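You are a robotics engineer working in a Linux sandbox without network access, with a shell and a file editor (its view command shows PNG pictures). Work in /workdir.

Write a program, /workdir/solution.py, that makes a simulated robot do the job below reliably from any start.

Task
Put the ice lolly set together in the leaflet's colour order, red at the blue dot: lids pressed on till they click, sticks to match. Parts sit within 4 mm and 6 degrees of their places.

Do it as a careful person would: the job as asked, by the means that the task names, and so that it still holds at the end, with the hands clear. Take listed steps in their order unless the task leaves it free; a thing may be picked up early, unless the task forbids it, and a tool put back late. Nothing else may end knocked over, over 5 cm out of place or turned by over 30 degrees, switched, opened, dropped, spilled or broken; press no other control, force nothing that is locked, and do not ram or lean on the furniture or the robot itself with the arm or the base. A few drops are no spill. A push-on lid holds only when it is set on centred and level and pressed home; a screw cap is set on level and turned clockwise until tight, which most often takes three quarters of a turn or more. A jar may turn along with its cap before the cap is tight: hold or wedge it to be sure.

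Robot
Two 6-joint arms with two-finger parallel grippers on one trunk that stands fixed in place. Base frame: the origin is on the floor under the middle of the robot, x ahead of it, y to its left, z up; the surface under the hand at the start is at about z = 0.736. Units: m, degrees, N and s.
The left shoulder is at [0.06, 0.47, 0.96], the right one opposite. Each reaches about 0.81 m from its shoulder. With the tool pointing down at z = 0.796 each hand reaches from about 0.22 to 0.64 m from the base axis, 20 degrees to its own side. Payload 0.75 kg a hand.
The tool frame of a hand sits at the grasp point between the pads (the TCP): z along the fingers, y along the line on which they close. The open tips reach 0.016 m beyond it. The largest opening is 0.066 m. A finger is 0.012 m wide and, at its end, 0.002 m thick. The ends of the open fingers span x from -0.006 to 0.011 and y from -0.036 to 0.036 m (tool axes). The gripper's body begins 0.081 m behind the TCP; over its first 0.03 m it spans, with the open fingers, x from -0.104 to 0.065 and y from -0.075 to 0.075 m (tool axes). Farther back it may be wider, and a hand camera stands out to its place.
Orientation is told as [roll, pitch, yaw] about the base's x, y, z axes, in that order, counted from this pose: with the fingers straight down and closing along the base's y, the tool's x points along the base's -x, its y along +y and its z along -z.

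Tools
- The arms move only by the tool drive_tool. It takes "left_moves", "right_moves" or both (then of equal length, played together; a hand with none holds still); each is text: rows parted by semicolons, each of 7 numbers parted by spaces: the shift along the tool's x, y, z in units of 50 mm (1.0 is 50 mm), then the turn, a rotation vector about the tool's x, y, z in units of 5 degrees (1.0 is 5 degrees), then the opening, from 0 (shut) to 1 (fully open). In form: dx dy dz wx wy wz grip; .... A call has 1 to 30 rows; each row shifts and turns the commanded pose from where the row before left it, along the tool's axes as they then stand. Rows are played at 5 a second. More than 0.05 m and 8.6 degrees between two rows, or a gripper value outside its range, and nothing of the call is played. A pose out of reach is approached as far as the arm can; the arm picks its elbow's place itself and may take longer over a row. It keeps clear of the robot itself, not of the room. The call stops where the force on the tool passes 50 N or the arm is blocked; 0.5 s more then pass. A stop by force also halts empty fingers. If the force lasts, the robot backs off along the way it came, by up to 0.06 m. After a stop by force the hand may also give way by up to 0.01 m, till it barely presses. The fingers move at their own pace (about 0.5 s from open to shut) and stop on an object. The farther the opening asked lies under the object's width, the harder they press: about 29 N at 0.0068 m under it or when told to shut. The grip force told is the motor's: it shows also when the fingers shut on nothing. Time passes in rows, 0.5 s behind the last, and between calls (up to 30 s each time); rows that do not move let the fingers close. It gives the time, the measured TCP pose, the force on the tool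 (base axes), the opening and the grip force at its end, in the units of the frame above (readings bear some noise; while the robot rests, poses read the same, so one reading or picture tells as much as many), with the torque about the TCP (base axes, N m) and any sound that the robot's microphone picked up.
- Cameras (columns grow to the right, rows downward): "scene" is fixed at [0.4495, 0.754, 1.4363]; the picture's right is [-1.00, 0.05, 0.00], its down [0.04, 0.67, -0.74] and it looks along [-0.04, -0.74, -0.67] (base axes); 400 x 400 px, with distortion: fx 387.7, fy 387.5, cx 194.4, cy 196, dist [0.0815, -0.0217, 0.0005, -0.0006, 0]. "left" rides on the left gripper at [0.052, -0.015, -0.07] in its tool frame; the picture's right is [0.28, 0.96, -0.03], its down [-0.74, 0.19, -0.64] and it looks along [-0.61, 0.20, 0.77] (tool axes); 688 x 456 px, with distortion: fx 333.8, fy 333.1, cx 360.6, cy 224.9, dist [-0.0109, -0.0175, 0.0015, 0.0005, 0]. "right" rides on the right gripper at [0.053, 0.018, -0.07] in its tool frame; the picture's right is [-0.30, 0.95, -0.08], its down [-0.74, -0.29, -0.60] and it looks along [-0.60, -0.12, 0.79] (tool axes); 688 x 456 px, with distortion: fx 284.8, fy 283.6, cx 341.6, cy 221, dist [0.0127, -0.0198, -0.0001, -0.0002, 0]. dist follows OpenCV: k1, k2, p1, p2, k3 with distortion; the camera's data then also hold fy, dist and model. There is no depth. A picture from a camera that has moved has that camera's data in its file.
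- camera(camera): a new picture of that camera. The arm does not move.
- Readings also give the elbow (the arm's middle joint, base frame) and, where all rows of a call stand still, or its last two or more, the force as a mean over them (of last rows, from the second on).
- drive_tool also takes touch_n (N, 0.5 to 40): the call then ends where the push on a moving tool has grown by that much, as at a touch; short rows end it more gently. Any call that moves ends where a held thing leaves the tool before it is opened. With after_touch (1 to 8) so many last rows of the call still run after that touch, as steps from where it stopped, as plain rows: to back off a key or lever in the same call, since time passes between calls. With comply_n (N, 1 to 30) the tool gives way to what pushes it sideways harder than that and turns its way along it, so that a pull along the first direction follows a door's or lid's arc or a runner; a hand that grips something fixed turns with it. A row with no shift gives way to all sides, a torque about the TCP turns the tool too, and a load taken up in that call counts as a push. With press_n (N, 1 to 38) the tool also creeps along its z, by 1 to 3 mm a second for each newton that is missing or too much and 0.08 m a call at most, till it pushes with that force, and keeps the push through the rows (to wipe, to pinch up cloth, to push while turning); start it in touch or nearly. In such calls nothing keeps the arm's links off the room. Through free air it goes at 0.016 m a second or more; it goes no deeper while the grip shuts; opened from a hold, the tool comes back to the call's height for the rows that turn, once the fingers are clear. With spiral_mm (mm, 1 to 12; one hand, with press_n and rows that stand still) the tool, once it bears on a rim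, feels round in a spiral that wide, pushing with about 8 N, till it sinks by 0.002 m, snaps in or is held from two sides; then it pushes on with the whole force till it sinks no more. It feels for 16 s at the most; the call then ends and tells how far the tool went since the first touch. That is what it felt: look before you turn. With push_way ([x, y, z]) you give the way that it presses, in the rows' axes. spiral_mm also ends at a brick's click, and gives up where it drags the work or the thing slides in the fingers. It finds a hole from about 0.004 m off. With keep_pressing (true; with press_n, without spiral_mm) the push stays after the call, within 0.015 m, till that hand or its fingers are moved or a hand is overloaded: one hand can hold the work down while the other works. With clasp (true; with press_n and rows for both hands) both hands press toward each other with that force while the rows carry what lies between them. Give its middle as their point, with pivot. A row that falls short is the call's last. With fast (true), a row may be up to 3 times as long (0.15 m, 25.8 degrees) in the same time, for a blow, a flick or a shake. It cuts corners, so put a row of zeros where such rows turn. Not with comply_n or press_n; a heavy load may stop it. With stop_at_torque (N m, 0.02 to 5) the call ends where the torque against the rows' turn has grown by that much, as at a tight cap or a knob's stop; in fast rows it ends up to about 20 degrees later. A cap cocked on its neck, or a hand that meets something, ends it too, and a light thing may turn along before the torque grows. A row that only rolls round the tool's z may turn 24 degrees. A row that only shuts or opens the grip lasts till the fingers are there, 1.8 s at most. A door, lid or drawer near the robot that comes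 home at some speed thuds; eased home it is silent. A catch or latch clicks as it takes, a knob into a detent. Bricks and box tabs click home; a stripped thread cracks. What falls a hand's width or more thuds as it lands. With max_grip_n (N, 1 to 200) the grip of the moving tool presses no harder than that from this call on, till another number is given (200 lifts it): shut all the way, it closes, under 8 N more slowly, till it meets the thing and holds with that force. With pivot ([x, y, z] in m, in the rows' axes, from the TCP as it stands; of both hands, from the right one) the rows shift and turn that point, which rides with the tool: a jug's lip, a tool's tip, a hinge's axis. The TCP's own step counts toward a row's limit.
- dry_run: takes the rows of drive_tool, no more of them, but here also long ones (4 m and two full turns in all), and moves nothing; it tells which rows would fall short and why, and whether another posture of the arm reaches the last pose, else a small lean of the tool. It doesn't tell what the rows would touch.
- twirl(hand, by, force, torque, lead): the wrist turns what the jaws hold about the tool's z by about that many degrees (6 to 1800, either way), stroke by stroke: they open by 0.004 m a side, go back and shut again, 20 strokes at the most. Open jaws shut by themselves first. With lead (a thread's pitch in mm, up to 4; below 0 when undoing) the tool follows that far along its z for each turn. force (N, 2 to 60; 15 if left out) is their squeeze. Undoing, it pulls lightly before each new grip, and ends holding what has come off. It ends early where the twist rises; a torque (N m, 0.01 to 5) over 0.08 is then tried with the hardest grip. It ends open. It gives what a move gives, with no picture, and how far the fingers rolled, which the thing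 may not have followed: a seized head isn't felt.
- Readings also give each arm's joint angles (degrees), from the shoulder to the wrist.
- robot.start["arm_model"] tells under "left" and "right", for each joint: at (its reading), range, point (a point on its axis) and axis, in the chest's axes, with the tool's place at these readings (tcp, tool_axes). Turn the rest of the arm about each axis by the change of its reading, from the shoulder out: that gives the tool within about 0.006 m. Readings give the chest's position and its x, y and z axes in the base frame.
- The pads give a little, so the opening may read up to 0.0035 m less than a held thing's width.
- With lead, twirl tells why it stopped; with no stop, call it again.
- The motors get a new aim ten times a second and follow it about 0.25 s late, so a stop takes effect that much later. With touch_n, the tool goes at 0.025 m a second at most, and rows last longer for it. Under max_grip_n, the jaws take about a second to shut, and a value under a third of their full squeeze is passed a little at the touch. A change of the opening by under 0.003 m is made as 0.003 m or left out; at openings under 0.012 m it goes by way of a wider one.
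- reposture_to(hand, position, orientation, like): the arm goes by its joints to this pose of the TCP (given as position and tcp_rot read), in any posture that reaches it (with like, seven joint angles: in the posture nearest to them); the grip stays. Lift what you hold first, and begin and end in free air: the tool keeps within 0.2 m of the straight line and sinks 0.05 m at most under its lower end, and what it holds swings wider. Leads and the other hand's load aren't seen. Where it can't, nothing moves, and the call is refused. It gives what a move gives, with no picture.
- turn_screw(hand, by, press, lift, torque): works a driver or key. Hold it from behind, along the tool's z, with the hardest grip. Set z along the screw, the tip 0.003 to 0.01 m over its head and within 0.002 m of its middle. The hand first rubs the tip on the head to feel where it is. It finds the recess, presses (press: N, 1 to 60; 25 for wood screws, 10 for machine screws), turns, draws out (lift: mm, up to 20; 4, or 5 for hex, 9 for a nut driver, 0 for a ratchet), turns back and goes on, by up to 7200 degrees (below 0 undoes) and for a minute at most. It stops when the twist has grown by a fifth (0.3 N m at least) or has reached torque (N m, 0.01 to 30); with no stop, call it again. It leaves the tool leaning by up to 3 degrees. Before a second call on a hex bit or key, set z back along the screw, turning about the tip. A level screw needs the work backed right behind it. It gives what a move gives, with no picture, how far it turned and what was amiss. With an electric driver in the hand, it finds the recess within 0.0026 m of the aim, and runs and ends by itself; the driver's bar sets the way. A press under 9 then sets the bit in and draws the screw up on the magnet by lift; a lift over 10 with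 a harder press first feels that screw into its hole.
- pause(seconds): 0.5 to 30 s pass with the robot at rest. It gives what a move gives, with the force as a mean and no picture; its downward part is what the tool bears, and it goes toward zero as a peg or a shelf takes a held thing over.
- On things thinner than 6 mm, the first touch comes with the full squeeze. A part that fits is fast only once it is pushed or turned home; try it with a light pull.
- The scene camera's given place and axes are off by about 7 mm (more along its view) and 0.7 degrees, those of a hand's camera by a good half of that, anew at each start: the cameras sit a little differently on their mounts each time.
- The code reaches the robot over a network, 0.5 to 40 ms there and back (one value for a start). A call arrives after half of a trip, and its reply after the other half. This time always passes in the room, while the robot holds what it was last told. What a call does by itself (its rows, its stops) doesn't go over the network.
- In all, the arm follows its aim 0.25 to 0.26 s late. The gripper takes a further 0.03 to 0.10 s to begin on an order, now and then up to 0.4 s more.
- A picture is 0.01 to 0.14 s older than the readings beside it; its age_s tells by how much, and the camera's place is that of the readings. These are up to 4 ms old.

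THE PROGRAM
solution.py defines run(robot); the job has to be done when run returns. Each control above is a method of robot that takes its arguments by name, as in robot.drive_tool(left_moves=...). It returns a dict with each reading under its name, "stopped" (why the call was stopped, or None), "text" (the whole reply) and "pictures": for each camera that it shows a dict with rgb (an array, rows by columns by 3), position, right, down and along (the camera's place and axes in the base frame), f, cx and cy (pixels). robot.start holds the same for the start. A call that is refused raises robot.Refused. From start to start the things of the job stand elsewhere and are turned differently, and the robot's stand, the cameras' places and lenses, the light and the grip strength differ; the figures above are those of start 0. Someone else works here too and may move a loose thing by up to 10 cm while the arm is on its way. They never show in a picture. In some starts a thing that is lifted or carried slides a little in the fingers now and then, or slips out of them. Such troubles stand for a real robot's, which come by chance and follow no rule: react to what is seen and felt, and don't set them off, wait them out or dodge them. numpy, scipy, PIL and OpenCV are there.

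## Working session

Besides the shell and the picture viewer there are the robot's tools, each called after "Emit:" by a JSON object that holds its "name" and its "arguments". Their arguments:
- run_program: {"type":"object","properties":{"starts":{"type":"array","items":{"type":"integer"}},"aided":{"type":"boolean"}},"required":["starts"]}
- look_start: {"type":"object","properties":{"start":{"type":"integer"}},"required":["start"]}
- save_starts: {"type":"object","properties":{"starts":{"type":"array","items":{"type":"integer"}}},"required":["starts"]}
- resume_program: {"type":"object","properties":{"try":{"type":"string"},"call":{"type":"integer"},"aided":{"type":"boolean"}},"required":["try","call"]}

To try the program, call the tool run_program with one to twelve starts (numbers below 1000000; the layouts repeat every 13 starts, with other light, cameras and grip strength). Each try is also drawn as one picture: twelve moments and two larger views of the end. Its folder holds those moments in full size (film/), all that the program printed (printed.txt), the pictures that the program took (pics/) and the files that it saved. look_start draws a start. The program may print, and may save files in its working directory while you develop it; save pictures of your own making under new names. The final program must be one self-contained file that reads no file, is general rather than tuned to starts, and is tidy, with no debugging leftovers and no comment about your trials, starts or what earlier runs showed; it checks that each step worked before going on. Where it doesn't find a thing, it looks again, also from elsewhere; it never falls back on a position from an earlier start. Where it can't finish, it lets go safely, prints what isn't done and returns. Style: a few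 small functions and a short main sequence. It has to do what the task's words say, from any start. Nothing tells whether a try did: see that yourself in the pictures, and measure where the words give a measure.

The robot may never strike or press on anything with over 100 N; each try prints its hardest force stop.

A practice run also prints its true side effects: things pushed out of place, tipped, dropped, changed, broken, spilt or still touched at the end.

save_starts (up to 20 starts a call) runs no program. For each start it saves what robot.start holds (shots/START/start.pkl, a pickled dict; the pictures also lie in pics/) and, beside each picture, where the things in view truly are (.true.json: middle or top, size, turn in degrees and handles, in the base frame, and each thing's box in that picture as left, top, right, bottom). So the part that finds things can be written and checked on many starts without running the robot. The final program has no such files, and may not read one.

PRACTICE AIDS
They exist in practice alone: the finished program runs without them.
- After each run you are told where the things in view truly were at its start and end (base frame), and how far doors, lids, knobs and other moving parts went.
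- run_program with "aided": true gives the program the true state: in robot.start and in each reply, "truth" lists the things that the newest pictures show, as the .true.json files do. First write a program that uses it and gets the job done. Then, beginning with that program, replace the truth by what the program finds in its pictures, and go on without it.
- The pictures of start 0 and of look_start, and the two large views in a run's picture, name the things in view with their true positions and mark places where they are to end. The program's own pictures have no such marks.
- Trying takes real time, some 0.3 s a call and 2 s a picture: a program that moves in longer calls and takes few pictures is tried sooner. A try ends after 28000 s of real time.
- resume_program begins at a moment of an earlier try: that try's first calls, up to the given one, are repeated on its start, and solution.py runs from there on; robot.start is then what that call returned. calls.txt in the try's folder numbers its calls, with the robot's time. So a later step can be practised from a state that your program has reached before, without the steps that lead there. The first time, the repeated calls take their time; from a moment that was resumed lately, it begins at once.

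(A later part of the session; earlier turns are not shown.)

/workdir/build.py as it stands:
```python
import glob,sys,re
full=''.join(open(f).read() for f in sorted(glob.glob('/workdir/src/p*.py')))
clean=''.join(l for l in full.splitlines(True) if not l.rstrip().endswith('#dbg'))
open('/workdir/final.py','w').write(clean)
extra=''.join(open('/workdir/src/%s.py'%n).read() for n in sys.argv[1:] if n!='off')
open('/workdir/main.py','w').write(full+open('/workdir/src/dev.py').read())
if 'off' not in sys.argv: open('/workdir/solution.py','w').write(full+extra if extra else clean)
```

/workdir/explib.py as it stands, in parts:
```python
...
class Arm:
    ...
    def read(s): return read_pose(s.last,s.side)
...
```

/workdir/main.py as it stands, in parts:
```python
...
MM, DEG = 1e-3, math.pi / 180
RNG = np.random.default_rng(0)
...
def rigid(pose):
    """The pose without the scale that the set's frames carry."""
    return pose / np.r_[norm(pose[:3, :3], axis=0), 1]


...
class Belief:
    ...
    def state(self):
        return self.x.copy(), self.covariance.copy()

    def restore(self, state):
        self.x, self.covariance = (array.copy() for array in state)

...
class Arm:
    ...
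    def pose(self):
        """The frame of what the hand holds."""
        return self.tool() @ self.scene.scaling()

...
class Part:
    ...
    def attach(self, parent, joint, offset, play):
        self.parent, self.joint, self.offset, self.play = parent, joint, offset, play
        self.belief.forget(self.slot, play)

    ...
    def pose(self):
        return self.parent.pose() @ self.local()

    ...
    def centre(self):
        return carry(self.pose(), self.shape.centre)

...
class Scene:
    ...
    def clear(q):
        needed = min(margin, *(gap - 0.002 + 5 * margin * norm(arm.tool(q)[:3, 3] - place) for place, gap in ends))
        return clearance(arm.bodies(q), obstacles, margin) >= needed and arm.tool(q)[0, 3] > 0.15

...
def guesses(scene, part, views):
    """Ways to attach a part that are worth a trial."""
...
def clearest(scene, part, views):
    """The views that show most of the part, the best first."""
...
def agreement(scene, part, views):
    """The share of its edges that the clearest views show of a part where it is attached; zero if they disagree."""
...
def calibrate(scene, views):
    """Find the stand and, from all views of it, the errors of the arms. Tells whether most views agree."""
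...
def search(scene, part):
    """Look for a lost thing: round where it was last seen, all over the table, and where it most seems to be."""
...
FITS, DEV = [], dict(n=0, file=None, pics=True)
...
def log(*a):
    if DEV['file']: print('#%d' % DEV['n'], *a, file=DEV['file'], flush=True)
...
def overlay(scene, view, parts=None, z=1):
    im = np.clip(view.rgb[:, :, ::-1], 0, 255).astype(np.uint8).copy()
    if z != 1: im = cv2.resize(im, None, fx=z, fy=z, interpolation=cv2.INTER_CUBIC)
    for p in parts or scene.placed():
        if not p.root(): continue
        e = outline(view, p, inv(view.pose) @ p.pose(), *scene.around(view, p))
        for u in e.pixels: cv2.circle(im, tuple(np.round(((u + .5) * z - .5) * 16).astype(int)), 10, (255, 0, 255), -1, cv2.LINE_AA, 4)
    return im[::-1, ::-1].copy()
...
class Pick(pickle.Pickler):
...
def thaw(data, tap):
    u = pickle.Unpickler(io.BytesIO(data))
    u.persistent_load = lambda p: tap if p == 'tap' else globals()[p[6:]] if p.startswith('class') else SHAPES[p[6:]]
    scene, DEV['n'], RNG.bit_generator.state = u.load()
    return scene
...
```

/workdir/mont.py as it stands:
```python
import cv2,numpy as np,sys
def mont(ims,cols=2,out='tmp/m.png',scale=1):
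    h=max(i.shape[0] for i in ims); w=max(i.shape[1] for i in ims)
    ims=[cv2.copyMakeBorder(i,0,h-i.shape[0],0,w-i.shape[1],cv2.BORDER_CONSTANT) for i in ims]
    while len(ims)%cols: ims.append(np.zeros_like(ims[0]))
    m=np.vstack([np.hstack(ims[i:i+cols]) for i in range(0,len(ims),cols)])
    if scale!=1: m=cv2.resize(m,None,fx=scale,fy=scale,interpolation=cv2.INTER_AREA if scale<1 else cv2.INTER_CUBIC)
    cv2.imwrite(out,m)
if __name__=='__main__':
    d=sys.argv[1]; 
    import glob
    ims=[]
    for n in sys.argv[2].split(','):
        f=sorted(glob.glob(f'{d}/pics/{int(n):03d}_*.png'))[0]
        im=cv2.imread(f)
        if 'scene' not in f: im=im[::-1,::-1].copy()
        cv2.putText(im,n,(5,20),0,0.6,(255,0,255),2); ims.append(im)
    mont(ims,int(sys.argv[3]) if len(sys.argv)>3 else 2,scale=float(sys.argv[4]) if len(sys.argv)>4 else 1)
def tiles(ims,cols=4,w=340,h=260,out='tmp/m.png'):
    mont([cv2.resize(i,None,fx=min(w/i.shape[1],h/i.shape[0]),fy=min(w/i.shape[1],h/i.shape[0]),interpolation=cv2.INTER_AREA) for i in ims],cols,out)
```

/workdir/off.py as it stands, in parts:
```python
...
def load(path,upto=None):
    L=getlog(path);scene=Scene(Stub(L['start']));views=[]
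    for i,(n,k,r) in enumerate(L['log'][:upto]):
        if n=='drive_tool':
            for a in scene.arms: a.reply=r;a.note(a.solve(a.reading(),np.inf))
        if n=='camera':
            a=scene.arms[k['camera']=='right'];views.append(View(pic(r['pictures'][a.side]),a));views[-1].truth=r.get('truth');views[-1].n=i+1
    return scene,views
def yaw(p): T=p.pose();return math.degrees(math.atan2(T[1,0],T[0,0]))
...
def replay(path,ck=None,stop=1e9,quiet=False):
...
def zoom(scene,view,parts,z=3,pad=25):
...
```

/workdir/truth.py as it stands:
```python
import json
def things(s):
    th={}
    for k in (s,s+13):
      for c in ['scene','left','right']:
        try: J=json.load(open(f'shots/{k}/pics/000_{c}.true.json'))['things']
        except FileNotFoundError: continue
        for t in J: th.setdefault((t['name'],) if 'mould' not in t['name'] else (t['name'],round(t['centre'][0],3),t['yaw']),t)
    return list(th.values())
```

Emit:
{"name": "run_program", "arguments": {"starts": [156,157,158,159,161,162,163,165]}}

```text
start 156: the program ran to its end; ended at 2429 s after 1196 calls; force stops 0; side effects: none; picture: runs/020_start156/film.png
truly, at the start (base frame, m): lolly stand middle [0.361, 0.069, 0.763], turned -76.0 degrees; lolly mould middle [0.496, 0.402, 0.782], turned -5.0 degrees; red lolly stick middle [0.548, 0.163, 0.802], turned -91.0 degrees; lolly mould middle [0.576, 0.262, 0.782], turned 148.0 degrees; yellow lolly stick middle [0.546, 0.057, 0.802], turned -91.0 degrees; lolly mould middle [0.395, 0.359, 0.782], turned -9.0 degrees; green lolly stick middle [0.545, 0.004, 0.802], turned -91.0 degrees; lolly mould middle [0.481, 0.313, 0.782], turned 172.0 degrees; blue lolly stick middle [0.547, 0.11, 0.802], turned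 -91.0 degrees; red drip lid middle [0.505, -0.21, 0.745], turned 46.0 degrees; yellow drip lid middle [0.301, -0.084, 0.745], turned -168.0 degrees; green drip lid middle [0.376, -0.219, 0.745], turned -9.0 degrees; blue drip lid middle [0.556, -0.083, 0.745], turned 3.0 degrees; stick holder middle [0.545, 0.083, 0.757], turned -91.0 degrees
truly, at the end (base frame, m): lolly stand middle [0.358, 0.066, 0.763], turned -76.0 degrees; lolly mould middle [0.349, 0.101, 0.787], turned -76.0 degrees; red lolly stick middle [0.331, 0.175, 0.824], turned -76.0 degrees; lolly mould middle [0.385, -0.042, 0.787], turned 104.0 degrees; yellow lolly stick middle [0.349, 0.101, 0.824], turned -76.0 degrees; lolly mould middle [0.366, 0.03, 0.787], turned -77.0 degrees; green lolly stick middle [0.366, 0.03, 0.824], turned -78.0 degrees; lolly mould middle [0.331, 0.175, 0.787], turned 104.0 degrees; blue lolly stick middle [0.481, 0.093, 0.761], turned 98.0 degrees; red drip lid middle [0.331, 0.175, 0.835], turned 104.0 degrees; yellow drip lid middle [0.349, 0.101, 0.835], turned 105.0 degrees; green drip lid middle [0.366, 0.03, 0.835], turned 104.0 degrees; blue drip lid middle [0.385, -0.042, 0.835], turned 105.0 degrees
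blue stick: INJECTED DROP
blue stick: the blue stick was not found
blue stick: the blue stick was not found
blue stick: the blue stick was not found
blue stick: the blue stick was not found
Not done: blue stick

start 157: the program ran to its end; ended at 1404 s after 871 calls; force stops 0; side effects: none; picture: runs/020_start157/film.png
truly, at the start (base frame, m): lolly stand middle [0.393, -0.069, 0.758], turned -38.0 degrees; lolly mould middle [0.477, 0.062, 0.775], turned 50.0 degrees; lolly mould middle [0.414, 0.159, 0.775], turned 104.0 degrees; yellow lolly stick middle [0.602, -0.22, 0.794], turned -79.0 degrees; lolly mould middle [0.584, 0.28, 0.775], turned 173.0 degrees; green lolly stick middle [0.575, -0.174, 0.794], turned -69.0 degrees; lolly mould middle [0.464, 0.301, 0.775], turned -9.0 degrees; blue lolly stick middle [0.573, -0.076, 0.794], turned -79.0 degrees; red drip lid middle [0.504, -0.349, 0.742], turned -2.0 degrees; yellow drip lid middle [0.401, -0.292, 0.742], turned -161.0 degrees; green drip lid middle [0.38, -0.39, 0.742], turned -43.0 degrees; blue drip lid middle [0.594, -0.303, 0.742], turned -177.0 degrees; stick holder middle [0.586, -0.148, 0.752], turned -79.0 degrees
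truly, at the end (base frame, m): lolly stand middle [0.381, -0.079, 0.758], turned -38.0 degrees; lolly mould middle [0.462, -0.141, 0.78], turned -38.0 degrees; red lolly stick middle [0.3, -0.017, 0.814], turned -39.0 degrees; lolly mould middle [0.3, -0.016, 0.78], turned 142.0 degrees; yellow lolly stick middle [0.355, -0.058, 0.814], turned -38.0 degrees; lolly mould middle [0.408, -0.099, 0.78], turned 142.0 degrees; green lolly stick middle [0.409, -0.099, 0.814], turned -38.0 degrees; lolly mould middle [0.355, -0.058, 0.78], turned -38.0 degrees; blue lolly stick middle [0.462, -0.141, 0.814], turned -36.0 degrees; red drip lid middle [0.3, -0.016, 0.824], turned 142.0 degrees; yellow drip lid middle [0.355, -0.058, 0.824], turned -37.0 degrees; green drip lid middle [0.408, -0.099, 0.824], turned 142.0 degrees; blue drip lid middle [0.462, -0.141, 0.824], turned 143.0 degrees
green lid: INJECTED DROP
The lolly set is put together.

start 158: the program ran to its end; ended at 1230 s after 916 calls; force stops 0; side effects: none; picture: runs/020_start158/film.png
truly, at the start (base frame, m): lolly stand middle [0.398, 0.048, 0.766], turned -154.0 degrees; lolly mould middle [0.489, 0.434, 0.785], turned -65.0 degrees; red lolly stick middle [0.627, 0.098, 0.805], turned -97.0 degrees; lolly mould middle [0.341, 0.274, 0.785], turned 66.0 degrees; yellow lolly stick middle [0.624, 0.045, 0.805], turned 83.0 degrees; lolly mould middle [0.411, 0.382, 0.785], turned 94.0 degrees; green lolly stick middle [0.637, 0.151, 0.805], turned -97.0 degrees; lolly mould middle [0.477, 0.335, 0.785], turned 93.0 degrees; blue lolly stick middle [0.615, -0.008, 0.805], turned 83.0 degrees; red drip lid middle [0.667, -0.314, 0.748], turned -26.0 degrees; yellow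 drip lid middle [0.584, -0.173, 0.748], turned 113.0 degrees; green drip lid middle [0.374, -0.233, 0.748], turned -152.0 degrees; blue drip lid middle [0.476, -0.276, 0.748], turned -100.0 degrees; stick holder middle [0.626, 0.072, 0.759], turned -97.0 degrees
truly, at the end (base frame, m): lolly stand middle [0.397, 0.05, 0.766], turned -156.0 degrees; lolly mould middle [0.431, 0.064, 0.79], turned 24.0 degrees; red lolly stick middle [0.501, 0.095, 0.827], turned -156.0 degrees; lolly mould middle [0.295, 0.004, 0.79], turned 24.0 degrees; yellow lolly stick middle [0.431, 0.064, 0.827], turned 26.0 degrees; lolly mould middle [0.363, 0.034, 0.79], turned 24.0 degrees; green lolly stick middle [0.363, 0.034, 0.827], turned -155.0 degrees; lolly mould middle [0.5, 0.095, 0.79], turned -156.0 degrees; blue lolly stick middle [0.296, 0.004, 0.827], turned 26.0 degrees; red drip lid middle [0.5, 0.095, 0.838], turned 24.0 degrees; yellow drip lid middle [0.431, 0.064, 0.838], turned 26.0 degrees; green drip lid middle [0.363, 0.034, 0.838], turned -155.0 degrees; blue drip lid middle [0.295, 0.004, 0.838], turned -155.0 degrees
white mould: INJECTED DROP
white mould: the white mould is not where it was
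The lolly set is put together.

start 159: the program ran to its end; ended at 1614 s after 1170 calls; force stops 1, the hardest at 51 N; side effects: none; picture: runs/020_start159/film.png
truly, at the start (base frame, m): lolly stand middle [0.339, -0.087, 0.771], turned 86.0 degrees; lolly mould middle [0.5, 0.235, 0.787], turned 114.0 degrees; red lolly stick middle [0.576, 0.025, 0.806], turned -105.0 degrees; lolly mould middle [0.457, 0.305, 0.787], turned -40.0 degrees; yellow lolly stick middle [0.553, -0.069, 0.806], turned -105.0 degrees; lolly mould middle [0.661, 0.168, 0.787], turned -165.0 degrees; green lolly stick middle [0.591, 0.07, 0.806], turned -105.0 degrees; lolly mould middle [0.688, 0.291, 0.787], turned 35.0 degrees; blue lolly stick middle [0.566, -0.023, 0.806], turned -105.0 degrees; red drip lid middle [0.605, -0.257, 0.755], turned 154.0 degrees; yellow drip lid middle [0.429, -0.375, 0.755], turned -103.0 degrees; green drip lid middle [0.527, -0.295, 0.755], turned -168.0 degrees; blue drip lid middle [0.477, -0.202, 0.755], turned -110.0 degrees; stick holder middle [0.571, 0.001, 0.765], turned -105.0 degrees
truly, at the end (base frame, m): lolly stand middle [0.331, -0.09, 0.771], turned 86.0 degrees; lolly mould middle [0.338, 0.012, 0.792], turned 86.0 degrees; red lolly stick middle [0.326, -0.19, 0.826], turned 87.0 degrees; lolly mould middle [0.333, -0.055, 0.792], turned -94.0 degrees; yellow lolly stick middle [0.329, -0.123, 0.826], turned -90.0 degrees; lolly mould middle [0.329, -0.123, 0.792], turned 86.0 degrees; green lolly stick middle [0.333, -0.055, 0.826], turned -92.0 degrees; lolly mould middle [0.325, -0.19, 0.792], turned 86.0 degrees; blue lolly stick middle [0.338, 0.013, 0.831], turned -95.0 degrees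; red drip lid middle [0.325, -0.19, 0.836], turned -93.0 degrees; yellow drip lid middle [0.329, -0.123, 0.836], turned -92.0 degrees; green drip lid middle [0.333, -0.055, 0.836], turned -93.0 degrees; blue drip lid middle [0.338, 0.012, 0.835], turned -94.0 degrees
white mould: INJECTED DROP
blue lid: INJECTED DROP
red stick: INJECTED DROP
blue lid: the right arm is not where it should be
The lolly set is put together.

start 161: the program ran to its end; ended at 1190 s after 856 calls; force stops 0; side effects: none; picture: runs/020_start161/film.png
truly, at the start (base frame, m): lolly stand middle [0.408, -0.062, 0.771], turned 97.0 degrees; lolly mould middle [0.38, 0.119, 0.788], turned -153.0 degrees; red lolly stick middle [0.597, -0.03, 0.807], turned 86.0 degrees; lolly mould middle [0.423, 0.259, 0.788], turned -15.0 degrees; yellow lolly stick middle [0.594, -0.08, 0.807], turned -94.0 degrees; lolly mould middle [0.526, 0.059, 0.788], turned -107.0 degrees; green lolly stick middle [0.603, 0.068, 0.807], turned -94.0 degrees; lolly mould middle [0.529, 0.186, 0.788], turned -25.0 degrees; blue lolly stick middle [0.597, 0.019, 0.807], turned 86.0 degrees; red drip lid middle [0.55, -0.143, 0.754], turned 11.0 degrees; yellow drip lid middle [0.712, -0.251, 0.754], turned 134.0 degrees; green drip lid middle [0.298, -0.212, 0.754], turned 138.0 degrees; blue drip lid middle [0.423, -0.308, 0.754], turned 49.0 degrees; stick holder middle [0.597, -0.006, 0.765], turned -94.0 degrees
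truly, at the end (base frame, m): lolly stand middle [0.406, -0.068, 0.771], turned 96.0 degrees; lolly mould middle [0.417, -0.171, 0.793], turned -82.0 degrees; red lolly stick middle [0.417, -0.171, 0.827], turned 99.0 degrees; lolly mould middle [0.402, -0.034, 0.793], turned -84.0 degrees; yellow lolly stick middle [0.409, -0.103, 0.827], turned -82.0 degrees; lolly mould middle [0.395, 0.035, 0.793], turned -84.0 degrees; green lolly stick middle [0.401, -0.033, 0.827], turned -85.0 degrees; lolly mould middle [0.409, -0.103, 0.793], turned 96.0 degrees; blue lolly stick middle [0.395, 0.035, 0.827], turned 96.0 degrees; red drip lid middle [0.417, -0.171, 0.838], turned 98.0 degrees; yellow drip lid middle [0.409, -0.103, 0.838], turned 97.0 degrees; green drip lid middle [0.402, -0.034, 0.838], turned 96.0 degrees; blue drip lid middle [0.395, 0.035, 0.838], turned 96.0 degrees
white mould: INJECTED DROP
yellow lid: there is no way to bring the yellow lid to its place
red stick: the right arm cannot reach there
red stick: the right arm cannot reach there
The lolly set is put together.

start 162: the program ran to its end; ended at 2874 s after 1332 calls; force stops 0; side effects: none; picture: runs/020_start162/film.png
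truly, at the start (base frame, m): lolly stand middle [0.3, 0.089, 0.763], turned -82.0 degrees; lolly mould middle [0.429, 0.297, 0.78], turned -76.0 degrees; red lolly stick middle [0.523, -0.005, 0.798], turned 125.0 degrees; lolly mould middle [0.6, 0.452, 0.78], turned -81.0 degrees; yellow lolly stick middle [0.55, -0.044, 0.798], turned -55.0 degrees; lolly mould middle [0.452, 0.38, 0.78], turned -114.0 degrees; green lolly stick middle [0.47, 0.072, 0.798], turned -55.0 degrees; lolly mould middle [0.547, 0.213, 0.78], turned 115.0 degrees; blue lolly stick middle [0.494, 0.032, 0.798], turned 125.0 degrees; red drip lid middle [0.538, -0.154, 0.748], turned 25.0 degrees; yellow drip lid middle [0.678, -0.196, 0.748], turned -34.0 degrees; green drip lid middle [0.565, -0.277, 0.748], turned -59.0 degrees; blue drip lid middle [0.468, -0.225, 0.748], turned 96.0 degrees; stick holder middle [0.509, 0.013, 0.758], turned -55.0 degrees
truly, at the end (base frame, m): lolly stand middle [0.291, 0.085, 0.763], turned -83.0 degrees; lolly mould middle [0.303, -0.014, 0.784], turned -83.0 degrees; red lolly stick middle [0.28, 0.183, 0.817], turned 96.0 degrees; lolly mould middle [0.287, 0.117, 0.784], turned -83.0 degrees; yellow lolly stick middle [0.144, 0.032, 0.744], turned 6.0 degrees; lolly mould middle [0.28, 0.183, 0.784], turned 97.0 degrees; green lolly stick middle [0.294, 0.053, 0.817], turned -81.0 degrees; lolly mould middle [0.294, 0.053, 0.784], turned -83.0 degrees; blue lolly stick middle [0.303, -0.013, 0.817], turned 97.0 degrees; red drip lid middle [0.28, 0.183, 0.827], turned 95.0 degrees; yellow drip lid middle [0.287, 0.117, 0.827], turned -83.0 degrees; green drip lid middle [0.294, 0.053, 0.827], turned 97.0 degrees; blue drip lid middle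 [0.303, -0.014, 0.827], turned 95.0 degrees
white mould: INJECTED DROP
blue lid: INJECTED DROP
yellow stick: INJECTED DROP
yellow stick: the fingers missed the yellow stick
yellow stick: the yellow stick is not where it was
yellow stick: there is no way to bring the yellow stick to its place
yellow stick: the yellow stick was not found
yellow stick: the yellow stick was not found
yellow stick: the yellow stick was not found
Not done: yellow stick

start 163: the program ran to its end; ended at 1117 s after 716 calls; force stops 0; side effects: none; picture: runs/020_start163/film.png
truly, at the start (base frame, m): lolly stand middle [0.422, 0.107, 0.76], turned -39.0 degrees; lolly mould middle [0.39, 0.314, 0.777], turned 13.0 degrees; red lolly stick middle [0.612, 0.064, 0.795], turned 100.0 degrees; lolly mould middle [0.4, 0.44, 0.777], turned -168.0 degrees; yellow lolly stick middle [0.592, 0.158, 0.795], turned 100.0 degrees; lolly mould middle [0.521, 0.294, 0.777], turned -61.0 degrees; green lolly stick middle [0.583, 0.205, 0.795], turned -78.0 degrees; lolly mould middle [0.558, 0.518, 0.777], turned -139.0 degrees; blue lolly stick middle [0.603, 0.111, 0.795], turned -80.0 degrees; red drip lid middle [0.481, -0.234, 0.744], turned -80.0 degrees; yellow drip lid middle [0.539, -0.103, 0.744], turned -6.0 degrees; green drip lid middle [0.399, -0.066, 0.744], turned -113.0 degrees; blue drip lid middle [0.588, -0.226, 0.744], turned 59.0 degrees; stick holder middle [0.597, 0.135, 0.754], turned -80.0 degrees; leaflet middle [0.771, 0.111, 0.868], turned -86.0 degrees
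truly, at the end (base frame, m): lolly stand middle [0.416, 0.109, 0.76], turned -40.0 degrees; lolly mould middle [0.391, 0.13, 0.781], turned -40.0 degrees; red lolly stick middle [0.339, 0.174, 0.815], turned 141.0 degrees; lolly mould middle [0.442, 0.087, 0.781], turned 141.0 degrees; yellow lolly stick middle [0.391, 0.13, 0.815], turned 141.0 degrees; lolly mould middle [0.339, 0.174, 0.781], turned -40.0 degrees; green lolly stick middle [0.443, 0.087, 0.815], turned -39.0 degrees; lolly mould middle [0.762, 0.405, 0.747], turned -122.0 degrees; blue lolly stick middle [0.601, 0.114, 0.795], turned -79.0 degrees; red drip lid middle [0.339, 0.174, 0.825], turned -39.0 degrees; yellow drip lid middle [0.391, 0.13, 0.825], turned -39.0 degrees; green drip lid middle [0.442, 0.087, 0.825], turned -39.0 degrees; blue drip lid middle [0.588, -0.226, 0.744], turned 59.0 degrees
white mould: INJECTED DROP
white mould: there is no way to bring the white mould to its place
white mould: there is no way to bring the white mould to its place
white mould: there is no way to bring the white mould to its place
white mould: there is no way to bring the white mould to its place
white mould: there is no way to bring the white mould to its place
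white mould: there is no way to bring the white mould to its place
white mould: there is no way to bring the white mould to its place
Not done: white mould, blue lid, blue stick

start 165: the program ran to its end; ended at 1623 s after 1217 calls; force stops 0; side effects: none; picture: runs/020_start165/film.png
truly, at the start (base frame, m): lolly stand middle [0.44, 0.054, 0.769], turned 92.0 degrees; lolly mould middle [0.372, 0.316, 0.787], turned -179.0 degrees; red lolly stick middle [0.569, 0.046, 0.807], turned -100.0 degrees; lolly mould middle [0.336, 0.173, 0.787], turned -57.0 degrees; yellow lolly stick middle [0.551, -0.054, 0.807], turned -100.0 degrees; lolly mould middle [0.505, 0.263, 0.787], turned 132.0 degrees; green lolly stick middle [0.581, 0.096, 0.807], turned -100.0 degrees; lolly mould middle [0.527, 0.16, 0.787], turned -24.0 degrees; blue lolly stick middle [0.563, -0.005, 0.807], turned -100.0 degrees; red drip lid middle [0.372, -0.176, 0.752], turned 164.0 degrees; yellow drip lid middle [0.57, -0.146, 0.752], turned 88.0 degrees; green drip lid middle [0.568, -0.348, 0.752], turned 159.0 degrees; blue drip lid middle [0.467, -0.14, 0.752], turned 164.0 degrees; stick holder middle [0.566, 0.021, 0.763], turned -100.0 degrees
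truly, at the end (base frame, m): lolly stand middle [0.437, 0.053, 0.769], turned 91.0 degrees; lolly mould middle [0.437, 0.088, 0.792], turned 91.0 degrees; red lolly stick middle [0.44, -0.054, 0.828], turned -90.0 degrees; lolly mould middle [0.439, 0.018, 0.792], turned -89.0 degrees; yellow lolly stick middle [0.439, 0.018, 0.828], turned -90.0 degrees; lolly mould middle [0.434, 0.161, 0.792], turned -89.0 degrees; green lolly stick middle [0.436, 0.089, 0.828], turned 90.0 degrees; lolly mould middle [0.44, -0.054, 0.792], turned -89.0 degrees; blue lolly stick middle [0.434, 0.161, 0.828], turned -88.0 degrees; red drip lid middle [0.44, -0.054, 0.839], turned -90.0 degrees; yellow drip lid middle [0.439, 0.018, 0.839], turned 91.0 degrees; green drip lid middle [0.437, 0.088, 0.839], turned -89.0 degrees; blue drip lid middle [0.434, 0.161, 0.839], turned 92.0 degrees
white mould: INJECTED DROP
green stick: INJECTED DROP
green stick: the left arm has no free way
green stick: the fingers missed the green stick
green stick: the fingers missed the green stick
The lolly set is put together.
```

```bash
cd /workdir; grep -n "MOVE\|TROUBLE\|SEARCH\|TEXT\|FAULT\|TAMP\|gone\|JUDGE\|FINAL\|found" runs/020_start159/log.txt | tail -n +14 | cut -c1-190
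```

```text
17:#61 MOVE white mould ls+44 0
34:#77 FAULT drop mould
35:#79   TEXT ['heard: thud']
36:#80 TROUBLE INJECTED DROP
38:#83 SEARCH white mould 0.12
40:#91 SEARCH white mould 0.22
41:#109  found white mould on table [431.99  55.29 754.50] [0.00 1.00 0.03] 0.93
42:#109 MOVE white mould le-116 0
60:#128 MOVE white mould ls+52 0
107:#171  JUDGE white mould [-0.32  1.71  0.59  1.23 -0.18  0.56] True
109:#171 MOVE white mould re+44 0
161:#218  JUDGE white mould [ 1.34 -0.85  0.02 -0.59 -0.60 -0.01] True
163:#218 MOVE white mould ls+12 0
203:#255  JUDGE white mould [ 0.29 -0.78 -0.01 -0.83 -0.69 -0.22] True
205:#255 MOVE white mould ls+4 0
247:#292  JUDGE white mould [ 0.16  0.08 -0.22 -0.07 -0.06 -0.14] True
249:#292 MOVE red lid rs+4 0
318:#353   TEXT ['heard: snap']
322:#358  JUDGE white mould [ 0.08 -0.36  0.23 -0.54 -0.20 -0.04] True
323:#358  JUDGE red lid [ 0.05 -0.05  0.81 -0.12  0.02  0.89] True
325:#358 MOVE yellow lid rs+4 0
378:#405   TEXT ['heard: snap']
382:#410  JUDGE white mould [ 0.03  0.53 -0.10  0.70 -0.32  0.59] True
383:#410  JUDGE yellow lid [ 0.02 -0.20 -0.37 -1.73 -1.02  0.53] True
385:#410 MOVE blue lid rs+4 0
397:#421 FAULT drop lid
398:#424 TROUBLE INJECTED DROP
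400:#432 SEARCH blue lid 0.12
401:#449 SEARCH blue lid 0.22
402:#466  found blue lid on table [498.82 -88.20 752.27] [ 0.00 -0.00  1.00] 0.65
403:#466 MOVE blue lid re+20 0
453:#506 FAULT nopress
456:#510  JUDGE blue lid [ 0.09 -0.03 -5.06 -2.22 -0.47 -0.61] False
458:#510 MOVE blue lid rs+4 0
553:#591  JUDGE blue lid [-0.29  0.06 -4.73  0.99  1.16  0.42] False
555:#591 MOVE green lid rs+4 0
655:#673   TEXT ['heard: snap']
659:#678  JUDGE white mould [-0.37 -0.57 -0.15 -0.61  0.42  0.25] True
660:#678  JUDGE green lid [-0.02  0.06 -0.53  0.49 -0.85  0.68] True
662:#678 MOVE red stick rs-44 0
682:#698 FAULT drop stick
683:#700   TEXT ['heard: thud']
684:#701 TROUBLE INJECTED DROP
686:#709 SEARCH red stick 0.12
687:#725  found red stick on table [475.40  -5.20 747.62] [0.04 1.00 0.01] 0.99
688:#725 MOVE red stick le+68 0
728:#764 MOVE red stick rs+44 0
785:#816  JUDGE white mould [-0.19  0.10 -0.01  0.57 -0.46  0.89] True
786:#816  JUDGE red lid [-0.13 -0.14 -0.01  0.37 -0.21  0.24] True
787:#816  JUDGE red stick [ 0.39 -0.96  0.40 -0.20 -0.43 -2.75] True
789:#816 MOVE green stick le+36 0
828:#853  JUDGE white mould [-0.63  0.19  0.06 -0.12  0.71  0.31] True
829:#853  JUDGE green lid [-0.04  0.10  0.26  0.09  0.06  0.10] True
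830:#853  JUDGE green stick [ 0.47  0.35  0.45  0.07 -0.36 -1.17] True
832:#853 MOVE yellow stick rs+28 0
884:#901  JUDGE white mould [ 0.49 -0.87 -0.11 -0.64  0.19  1.05] True
885:#901  JUDGE yellow lid [-0.19  0.07  0.23 -0.07  0.09  0.42] True
886:#901  JUDGE yellow stick [ 0.50  1.31 -3.04  0.93 -0.66  3.44] True
888:#901 TAMP rs-4
893:#908 TROUBLE the right arm is not where it should be
895:#910 MOVE blue lid rs+20 0
943:#953  JUDGE blue lid [ 0.19 -0.11 -4.42 -2.15 -1.38 -0.49] False
945:#953 MOVE blue lid rs+12 0
1026:#1023  JUDGE blue lid [-0.15  0.13 -5.18  1.33  0.15 -0.09] False
1028:#1023 TAMP rs+4
1055:#1053   TEXT ['stopped in row 2 (right hand): the force on the tool passed its limit at 51 N (the readings are from after the stop); the commanded pose is now the measured one']
1058:#1056  JUDGE blue lid [-0.27  0.27 -5.18  1.16  0.01  0.05] False
1060:#1056 MOVE blue stick rs+36 0
1165:#1155  JUDGE white mould [-1.08  0.93 -3.70  1.57  0.99  0.26] True
1166:#1155  JUDGE blue lid [ 0.28 -0.13 -3.30 -0.50 -1.91 -0.15] True
1167:#1155  JUDGE blue stick [ 0.02  0.51  0.71 -0.35 -0.15 -2.25] True
1169:#1169  FINAL white stand 0.91
1170:#1169  FINAL white mould nan
1171:#1169  JUDGE white mould [ 0.15 -0.07 -1.23  0.43 -0.02  0.90] True
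1172:#1169  FINAL white mould nan
1173:#1169  JUDGE white mould [-0.57  0.16 -0.82 -0.02 -0.13  0.50] True
1174:#1169  FINAL white mould nan
1175:#1169  JUDGE white mould [ 0.04 -0.21 -0.64 -0.63  0.29  0.57] True
1176:#1169  FINAL white mould nan
1177:#1169  JUDGE white mould [ 1.31  0.73 -2.83  1.60 -1.87  0.12] True
1178:#1169  FINAL red lid 1.00
1179:#1169  JUDGE red lid [ 0.22 -0.06 -0.19 -0.08 -0.31  0.22] True
1180:#1169  FINAL yellow lid 1.05
1181:#1169  JUDGE yellow lid [-0.05  0.13 -0.29  0.18  0.07  0.40] True
1182:#1169  FINAL green lid 1.01
1183:#1169  JUDGE green lid [ 0.08  0.08 -0.15  0.10 -0.12  0.25] True
1184:#1169  FINAL blue lid 0.90
1185:#1169  JUDGE blue lid [-0.03 -0.15 -0.67 -0.17  0.02  0.05] True
1186:#1169  FINAL red stick 1.03
1187:#1169  JUDGE red stick [-0.22  0.02  0.10  0.39 -0.71 -0.77] True
1188:#1169  FINAL yellow stick 1.02
1189:#1169  JUDGE yellow stick [-0.17 -0.04  0.08  0.63 -0.91  1.04] True
1190:#1169  FINAL green stick 1.06
1191:#1169  JUDGE green stick [-0.27 -0.16 -0.11  0.46  0.07  0.35] True
1192:#1169  FINAL blue stick 1.06
1193:#1169  JUDGE blue stick [ 0.16 -0.61  1.13 -0.35  0.93 -1.51] True
```

```bash
cd /workdir && cat > t27.py <<'E'
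from off import *
run,ck,stop=sys.argv[1],int(sys.argv[2]),int(sys.argv[3])
keep=S.review;got=[]
def spy(scene,views):
    got.append(list(views))
    if DEV['n']>=stop: raise End
    keep(scene,views)
S.review=spy
scene,F=replay(run,ck,1e9,quiet=True);part=F['search']['part'];views=got[-1]
Pick(open('tmp/search.pkl','wb')).dump(((scene,part,views),0,RNG.bit_generator.state))
E
cat > t28.py <<'E'
from off import *
scene,part,views=thaw(open(sys.argv[1] if len(sys.argv)>1 else 'tmp/search.pkl','rb').read(),None);st=scene.belief.state();res=[]
for g in guesses(scene,part,views):
    part.attach(*g);FITS.clear();c0=part.centre()/MM;a=agreement(scene,part,views);q=[(v.n,f and float(round(f.quality,2))) for v,_,f,m in FITS]
    m=max([x[1] or 0 for x in q]+[0])
    if m>.4:
        print(c0,part.centre()/MM,rigid(part.pose())[2,:3],round(yaw(part)),'%.2f'%a,q);res.append((a+m,[zoom(scene,v,[part],3) for v in clearest(scene,part,views)[:4]]))
    scene.belief.restore(st);part.parent=None
res.sort(key=lambda r:-r[0]);tiles([i for r in res[:3] for i in (r[1]*4)[:4]])
E
python3 t27.py 019_start132 1 1 2>/dev/null; python3 t27.py 020_start159 432 466; cp tmp/search.pkl tmp/s159.pkl; python3 t28.py
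```

```text
ENDED End()
[495.00 -87.50 752.47] [500.42 -86.15 752.40] [-0.00  0.00  1.00] 128 0.64 [(459, 0.68), (461, 0.69), (445, 0.62), (466, 0.73), (438, 0.52)]
[495.00 -87.50 752.47] [500.34 -86.13 752.40] [-0.00  0.00  1.00] 128 0.64 [(459, 0.67), (461, 0.7), (445, 0.61), (438, 0.53), (466, 0.73)]
[495.00 -87.50 752.47] [499.58 -86.70 752.43] [-0.00 -0.00  1.00] 127 0.00 [(459, 0.2), (461, 0.72), (445, 0.61), (438, 0.53)]
[495.00 -87.50 752.47] [500.14 -86.48 752.52] [-0.00  0.00 -1.00] 128 0.00 [(459, 0.6), (461, 0.77), (445, 0.68), (438, 0.58)]
[495.00 -87.50 752.47] [500.03 -86.43 752.51] [-0.00  0.00 -1.00] 128 0.00 [(459, 0.58), (461, 0.78), (445, 0.68), (438, 0.58)]
[495.00 -87.50 752.47] [500.14 -86.41 752.52] [-0.00 -0.00 -1.00] 127 0.00 [(459, 0.52), (461, 0.8), (445, 0.69), (438, 0.56)]
[ 485.00 -112.50  770.31] [ 485.00 -112.50  770.31] [-1.00  0.00  0.00] -45 0.00 [(463, 0.42), (459, 0.27)]
[560.00 -22.50 770.31] [566.59 -27.44 771.24] [-1.00  0.03 -0.01] 157 0.00 [(456, 0.72), (445, 0.14), (461, 0.13)]
[560.00 -22.50 770.31] [566.65 -23.58 770.92] [-1.00  0.01  0.03] 72 0.00 [(456, 0.68), (445, 0.03), (461, 0.01)]
[560.00 -22.50 770.31] [560.00 -22.50 770.31] [-1.00  0.00  0.00] -120 0.00 [(456, 0.51), (445, 0.0)]
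[560.00 -22.50 770.31] [560.00 -22.50 770.31] [-1.00  0.00  0.00] -105 0.00 [(456, 0.6), (461, 0.01), (452, 0.21)]
[465.00 -52.50 770.31] [465.00 -52.50 770.31] [-1.00  0.00  0.00] -90 0.00 [(438, 0.44), (445, 0.13)]
[465.00 -52.50 770.31] [465.00 -52.50 770.31] [-1.00  0.00  0.00] -60 0.00 [(438, 0.53), (445, 0.2)]
```

View /workdir/tmp/m.png

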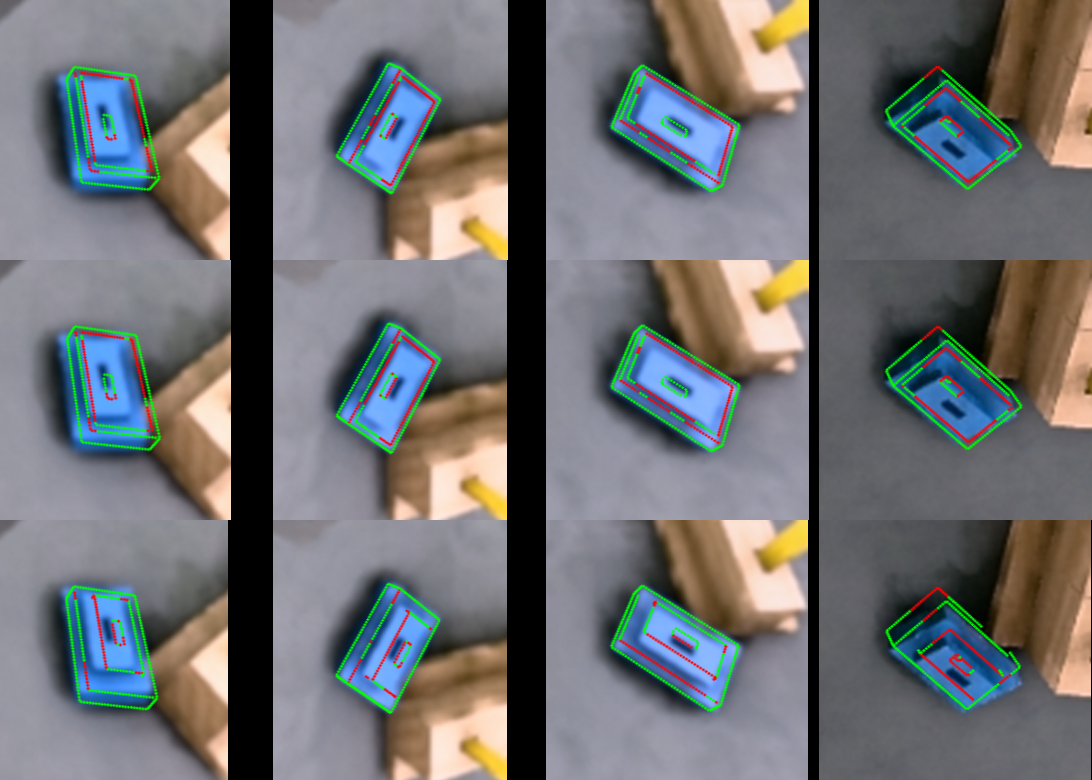

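```bash
cd /workdir && python3 - <<'E'
import glob,re,numpy as np,pickle
for f in sorted(glob.glob('runs/01[679]_*/log.txt')+glob.glob('runs/020_*/log.txt')):
    L=open(f).read().split('\n');out=[];part=None;first=False
    for l in L:
        if 'MOVE' in l: part=' '.join(l.split()[2:4]);held=False
        if 'in hand' in l:
            held=True;first=True;v=np.array(re.search(r'\[(.*)\]',l).group(1).split(),float)
            if abs(v[:3]).max()>3 or abs(v[3:]).max()>3.5: out.append('%s IH %s %s'%(l.split()[0],part,np.round(v)))
        if part and 'nudged '+part in l and held and first and 'mould' not in part: out.append(l.split()[0]+' N '+part)
        if 'misfit' in l and first:
            first=False;v=np.array(re.search(r'\[(.*)\]',l).group(1).split(),float)
            if abs(v[3:]).max()>4: out.append('%s MF %s %s'%(l.split()[0],part,np.round(v)))
        if 'TEXT' in l and 'snap' not in l and 'force' not in l: out.append(l[:90])
    print(f[5:17],out)
E
```

```text
016_start105 []
016_start107 ['#416 N green lid', '#605 IH blue stick [ 4. -0.  3. -1.  0.  0.]']
016_start109 ["#957   TEXT ['heard: thud, thud']"]
016_start110 ['#619 IH blue stick [-2. -0.  6. -1.  3.  0.]']
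017_start117 ['#352 IH yellow lid [-0. -0. -3.  0. -1.  0.]']
017_start119 ['#632 N green stick', '#723 N blue stick', '#821 N yellow lid']
017_start121 ['#539 IH white mould [-2.  2.  1. 20. -0. 15.]', '#544 MF white mould [-1. -0. 19. -0. -1. -7.]']
017_start122 []
017_start124 ['#766 IH green stick [-0.  0.  1.  0.  4. -1.]', '#771 N green stick']
017_start125 ['#432 IH green lid [-2. -0.  0. -1.  5. -1.]']
017_start126 ['#764 IH yellow stick [-1.  2. -1. -1. -1. -5.]', '#771 N yellow stick', '#771 MF yellow stick [ 2.  2. 15. -1. -1.  5.]']
017_start127 ['#426 N blue lid', '#604 IH yellow stick [ 5.  0.  0.  1.  0. -1.]']
017_start128 ['#157 IH white mould [-0. -0.  4.  0. -0. -0.]', "#653   TEXT ['heard: thud']", '#671 N yellow stick', '#741 N blue stick']
017_start129 []
019_start132 ['#386 IH red lid [-2. -0.  2.  9. -0.  8.]', '#475 N blue lid', '#475 MF blue lid [-0. -1. 16.  2.  5.  1.]', '#522 IH yellow stick [-4. -0. -1. -0. -2.  0.]']
019_start134 ['#210 IH white mould [ 7.  7. -4. 16. -2. 22.]', '#258 N red lid', '#583 N green lid']
019_start138 ['#317 N yellow lid']
019_start141 ['#113 IH white mould [-1. -1. -4. -2. -1.  0.]', '#590 N red stick', '#590 MF red stick [ 0.  3. 24.  0. -2.  4.]']
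019_start142 ['#288 N yellow lid', '#666 N green stick']
019_start145 []
019_start147 ['#191 IH white mould [ 4.  3.  1. 17.  0. 18.]', '#235 N yellow lid', '#326 N green lid']
019_start151 []
020_start156 ['#541 N green stick', '#845 N red stick']
020_start157 ["#429   TEXT ['heard: thud']"]
020_start158 ["#208   TEXT ['heard: thud']"]
020_start159 ["#79   TEXT ['heard: thud']", '#305 IH red lid [-1. -0. -4.  0. -2. -0.]', '#479 IH blue lid [-5. -0. -1. -1. 15. -1.]', "#700   TEXT ['heard: thud']", '#793 N red stick']
020_start161 ["#117   TEXT ['heard: thud']", '#288 IH blue lid [-1.  0. -3. -0. -0.  0.]', '#782 IH yellow stick [2. 0. 1. 0. 5. 0.]']
020_start162 ["#490   TEXT ['heard: thud']", "#737   TEXT ['heard: thud']"]
020_start163 ["#71   TEXT ['heard: thud']"]
020_start165 ['#946 IH green stick [ 2. -0.  3.  0. -1.  0.]', "#948   TEXT ['heard: thud']"]
```

```bash
cd /workdir && for s in 161 162 165; do echo == $s; grep -n "MOVE\|TROUBLE\|SEARCH\|FAULT\|TAMP\|gone\|found\|False" runs/020_start$s/log.txt | tail -n +14 | cut -c1-150; done;  for s in 156 157 158 163; do echo == $s; grep -n -A1 "FAULT\|TAMP\|False" runs/020_start$s/log.txt | grep "FAULT\|TAMP\|False"| cut -c1-150; done
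```

```text
== 161
17:#63 MOVE white mould rs+36 0
62:#101 MOVE white mould ls+28 0
77:#115 FAULT drop mould
79:#118 TROUBLE INJECTED DROP
81:#126 SEARCH white mould 0.12
82:#134  found white mould on table [604.13 204.69 768.98] [-1.00 -0.01  0.04] 0.98
83:#134 MOVE white mould ls+108 0
100:#152 MOVE white mould ls+44 0
148:#192 MOVE white mould le+12 0
203:#237 MOVE white mould ls+12 0
243:#273 MOVE blue lid rs+12 0
301:#324 MOVE red lid rs+4 0
364:#378 MOVE green lid rs+4 0
404:#414 FAULT reseat
406:#414 MOVE white mould rs+4 0
452:#453 TROUBLE there is no way to bring the yellow lid to its place
454:#463 MOVE red stick re+52 0
462:#473 TROUBLE the right arm cannot reach there
464:#477 MOVE red stick rs+52 0
475:#488 TROUBLE the right arm cannot reach there
477:#494 MOVE red stick re+52 0
553:#562 MOVE blue stick le+44 0
614:#620 MOVE green stick le+36 0
704:#698 SEARCH yellow lid 0.12
705:#707  found yellow lid on table [ 706.67 -249.94  756.43] [-0.00 -0.00  1.00] 0.83
706:#707 MOVE yellow lid re+35 0.3
772:#764 MOVE yellow stick re+36 0
== 162
17:#57 MOVE white mould le+4 0
142:#151 MOVE white mould ls+4 0
206:#204 MOVE white mould ls+4 0
258:#248 MOVE white mould ls+4 0
272:#261 FAULT drop mould
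273:#264 TROUBLE INJECTED DROP
275:#274 SEARCH white mould 0.12
276:#282  found white mould on table [626.03 150.53 750.09] [0.01 1.00 0.03] 0.96
277:#282 MOVE white mould le-132 0
297:#304 MOVE white mould le+44 0
403:#389 MOVE red lid rs+52 0
454:#437 MOVE green lid rs+4 0
495:#472 FAULT nopress
498:#476  JUDGE green lid [ 0.12 -0.10  1.31 -0.68 -1.05  0.15] False
500:#476 MOVE blue lid rs-4 0
513:#488 FAULT drop lid
515:#491 TROUBLE INJECTED DROP
517:#497 SEARCH blue lid 0.12
518:#505 SEARCH blue lid 0.22
519:#529  found blue lid on table [375.79 -82.94 747.69] [-0.00 -0.00 -1.00] 0.91
520:#529 MOVE blue lid rs-140 0
537:#548 MOVE blue lid rs+44 0
615:#617 FAULT reseat
617:#617 MOVE white mould ls+4 0
664:#657 TAMP ls+4
681:#672 MOVE yellow lid re+32 0.55
729:#716 MOVE yellow stick re+44 0
749:#735 FAULT drop stick
751:#738 TROUBLE INJECTED DROP
753:#744 SEARCH yellow stick 0.12
754:#761  found yellow stick on yellow lid [290.85 108.92 813.47] [0.08 0.06 1.00] 0.73
755:#761  JUDGE yellow stick [-1.03  0.55 -2.84  2.73 -4.03 -1.73] False
756:#761 MOVE yellow stick ls+4 0
770:#777 TROUBLE the fingers missed the yellow stick
772:#783 SEARCH yellow stick 0.12
773:#794  found yellow stick on yellow lid [289.17 119.70 816.54] [-0.10  0.03  0.99] 0.71
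774:#794  JUDGE yellow stick [0.79 0.34 0.60 2.34 4.84 4.19] False
775:#794 MOVE yellow stick le+12 0
777:#798 TROUBLE the yellow stick is not where it was
779:#804 MOVE red stick ls+28 0
821:#839 MOVE blue stick ls+12 0
861:#875 MOVE green stick ls+4 0
903:#909 SEARCH yellow stick 0.12
904:#918 SEARCH yellow stick 0.22
905:#939 SEARCH yellow stick inf
906:#978 SEARCH yellow stick 0.1
907:#995  found yellow stick on table [465.99  42.38 743.80] [-0.00  1.00  0.01] 0.70
908:#995 TROUBLE there is no way to bring the yellow stick to its place
910:#999 SEARCH yellow stick 0.12
911:#1015 SEARCH yellow stick 0.22
912:#1040 SEARCH yellow stick inf
913:#1074 SEARCH yellow stick 0.1
914:#1092 TROUBLE the yellow stick was not found
940:#1106 SEARCH yellow stick 0.12
941:#1124 SEARCH yellow stick 0.22
942:#1148 SEARCH yellow stick inf
943:#1181 SEARCH yellow stick 0.1
944:#1198 TROUBLE the yellow stick was not found
970:#1215 SEARCH yellow stick 0.12
971:#1232 SEARCH yellow stick 0.22
972:#1254 SEARCH yellow stick inf
973:#1293 SEARCH yellow stick 0.1
974:#1309 TROUBLE the yellow stick was not found
== 165
17:#56 MOVE white mould ls+28 0
59:#93 MOVE white mould ls+12 0
157:#170 MOVE white mould ls-4 0
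168:#180 FAULT drop mould
169:#183 TROUBLE INJECTED DROP
171:#193 SEARCH white mould 0.12
172:#202  found white mould on table [530.54 189.90 753.92] [0.01 1.00 0.00] 0.93
173:#202 MOVE white mould le-100 0
193:#224 MOVE white mould le+52 0
253:#274 MOVE white mould ls-4 0
295:#310 MOVE green lid rs+36 0
376:#383  JUDGE green lid [ 0.09 -0.00  1.51 -0.13 -1.15 -0.37] False
378:#383 MOVE yellow lid rs+20 0
415:#415 FAULT nopress
418:#419  JUDGE yellow lid [ 0.06 -0.00  0.96  0.04 -0.33 -0.23] False
420:#419 TAMP ls+4
440:#439 MOVE red lid rs+4 0
690:#643  JUDGE red lid [-0.04 -0.06  1.18 -0.66 -0.02  0.44] False
692:#643 TAMP rs+4
709:#658 TAMP ls-4
731:#679 MOVE blue lid re+12 0
749:#699 MOVE blue lid ls-4 0
830:#764 MOVE red stick le+44 0
927:#850 MOVE blue stick le+44 0
978:#892 MOVE yellow stick rs+28 0
1028:#934 MOVE green stick le+28 0
1040:#946 FAULT drop stick
1042:#949 TROUBLE INJECTED DROP
1044:#951 SEARCH green stick 0.12
1045:#971 SEARCH green stick 0.22
1046:#993  found green stick on table [512.89 177.58 748.46] [ 0.03  1.00 -0.03] 0.95
1047:#993 MOVE green stick le+92 0
1069:#1016 MOVE green stick le+52 0
1086:#1033 TROUBLE the left arm has no free way
1101:#1058 MOVE green stick le+44 0
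1138:#1096 TROUBLE the fingers missed the green stick
1140:#1102 SEARCH green stick 0.12
1141:#1110  found green stick on table [254.31 209.37 748.22] [ 0.00  1.00 -0.01] 0.96
1142:#1110 MOVE green stick le+52 0
1183:#1154 TROUBLE the fingers missed the green stick
1185:#1160 SEARCH green stick 0.12
1186:#1167  found green stick on table [256.00 236.11 747.94] [ 0.02  1.00 -0.00] 0.98
1187:#1167 MOVE green stick le+76 0
== 156
312:#307 FAULT nopress
315:#311  JUDGE red lid [-0.06  0.06  1.52  0.31  0.97 -0.59] False
422:#402 TAMP ls+4
808:#721 FAULT drop stick
== 157
2:#60 explore False 22 0.980906220153317
3:#123 explore False 44 0.980906220153317
297:#427 FAULT drop lid
375:#504 FAULT nopress
378:#508  JUDGE green lid [0.02 0.23 0.95 1.68 0.03 0.14] False
== 158
187:#206 FAULT drop mould
314:#342 FAULT nopress
317:#346  JUDGE green lid [-0.20 -0.11  1.21 -1.04  1.78  0.34] False
319:#346 TAMP ls+4
== 163
28:#69 FAULT drop mould
282:#295 FAULT nopress
285:#299  JUDGE red lid [-0.13  0.09  1.49  1.21  1.23  0.47] False
335:#340 TAMP ls+4
```

```bash
cd /workdir && head -8 runs/020_start157/log.txt; cat > t29.py <<'E'
from off import *
run=sys.argv[1];scene,views=load(run,int(sys.argv[2]));DEV['file']=sys.stdout
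print(calibrate(scene,views));n=len(clearest(scene,scene.stand,views))
print([(v.n,v.arm.side[0],f and float(round(f.quality,2)),m and int(m)) for v,_,f,m in FITS[-n:]])
bad=[v for v,_,f,m in FITS[-n:] if not f or f.quality<.7 or m>40]
tiles([overlay(scene,v) for v in (bad+views)[:6]],3,460,305)
E
python3 t29.py 020_start157 60
```

```text
#60  dot [0.00 0.32]
#60 explore False 22 0.980906220153317
#123 explore False 44 0.980906220153317
#181  dot [0.00 2.01]
#181 explore True 66 0.9814125581352069
#181  found wood holder on table [ 583.49 -141.23  751.98] [-0.00 -0.00  1.00] 0.81
#181  found red lid on table [ 504.87 -343.78  741.43] [0.00 0.00 1.00] 0.93
#181  found yellow lid on table [ 400.12 -288.39  741.37] [ 0.00 -0.00  1.00] 0.95
#0  dot [0.00 0.56]
True
[(57, 'r', 0.86, 1), (12, 'l', 0.89, 0), (38, 'r', 0.93, 0), (4, 'l', 0.88, 2), (9, 'l', 0.91, 4), (35, 'r', 0.83, 1), (60, 'r', 0.8, 4), (7, 'l', 0.8, 1), (14, 'l', 0.82, 4), (41, 'r', 0.86, 3), (52, 'r', 0.8, 1), (21, 'l', 0.89, 2)]
```

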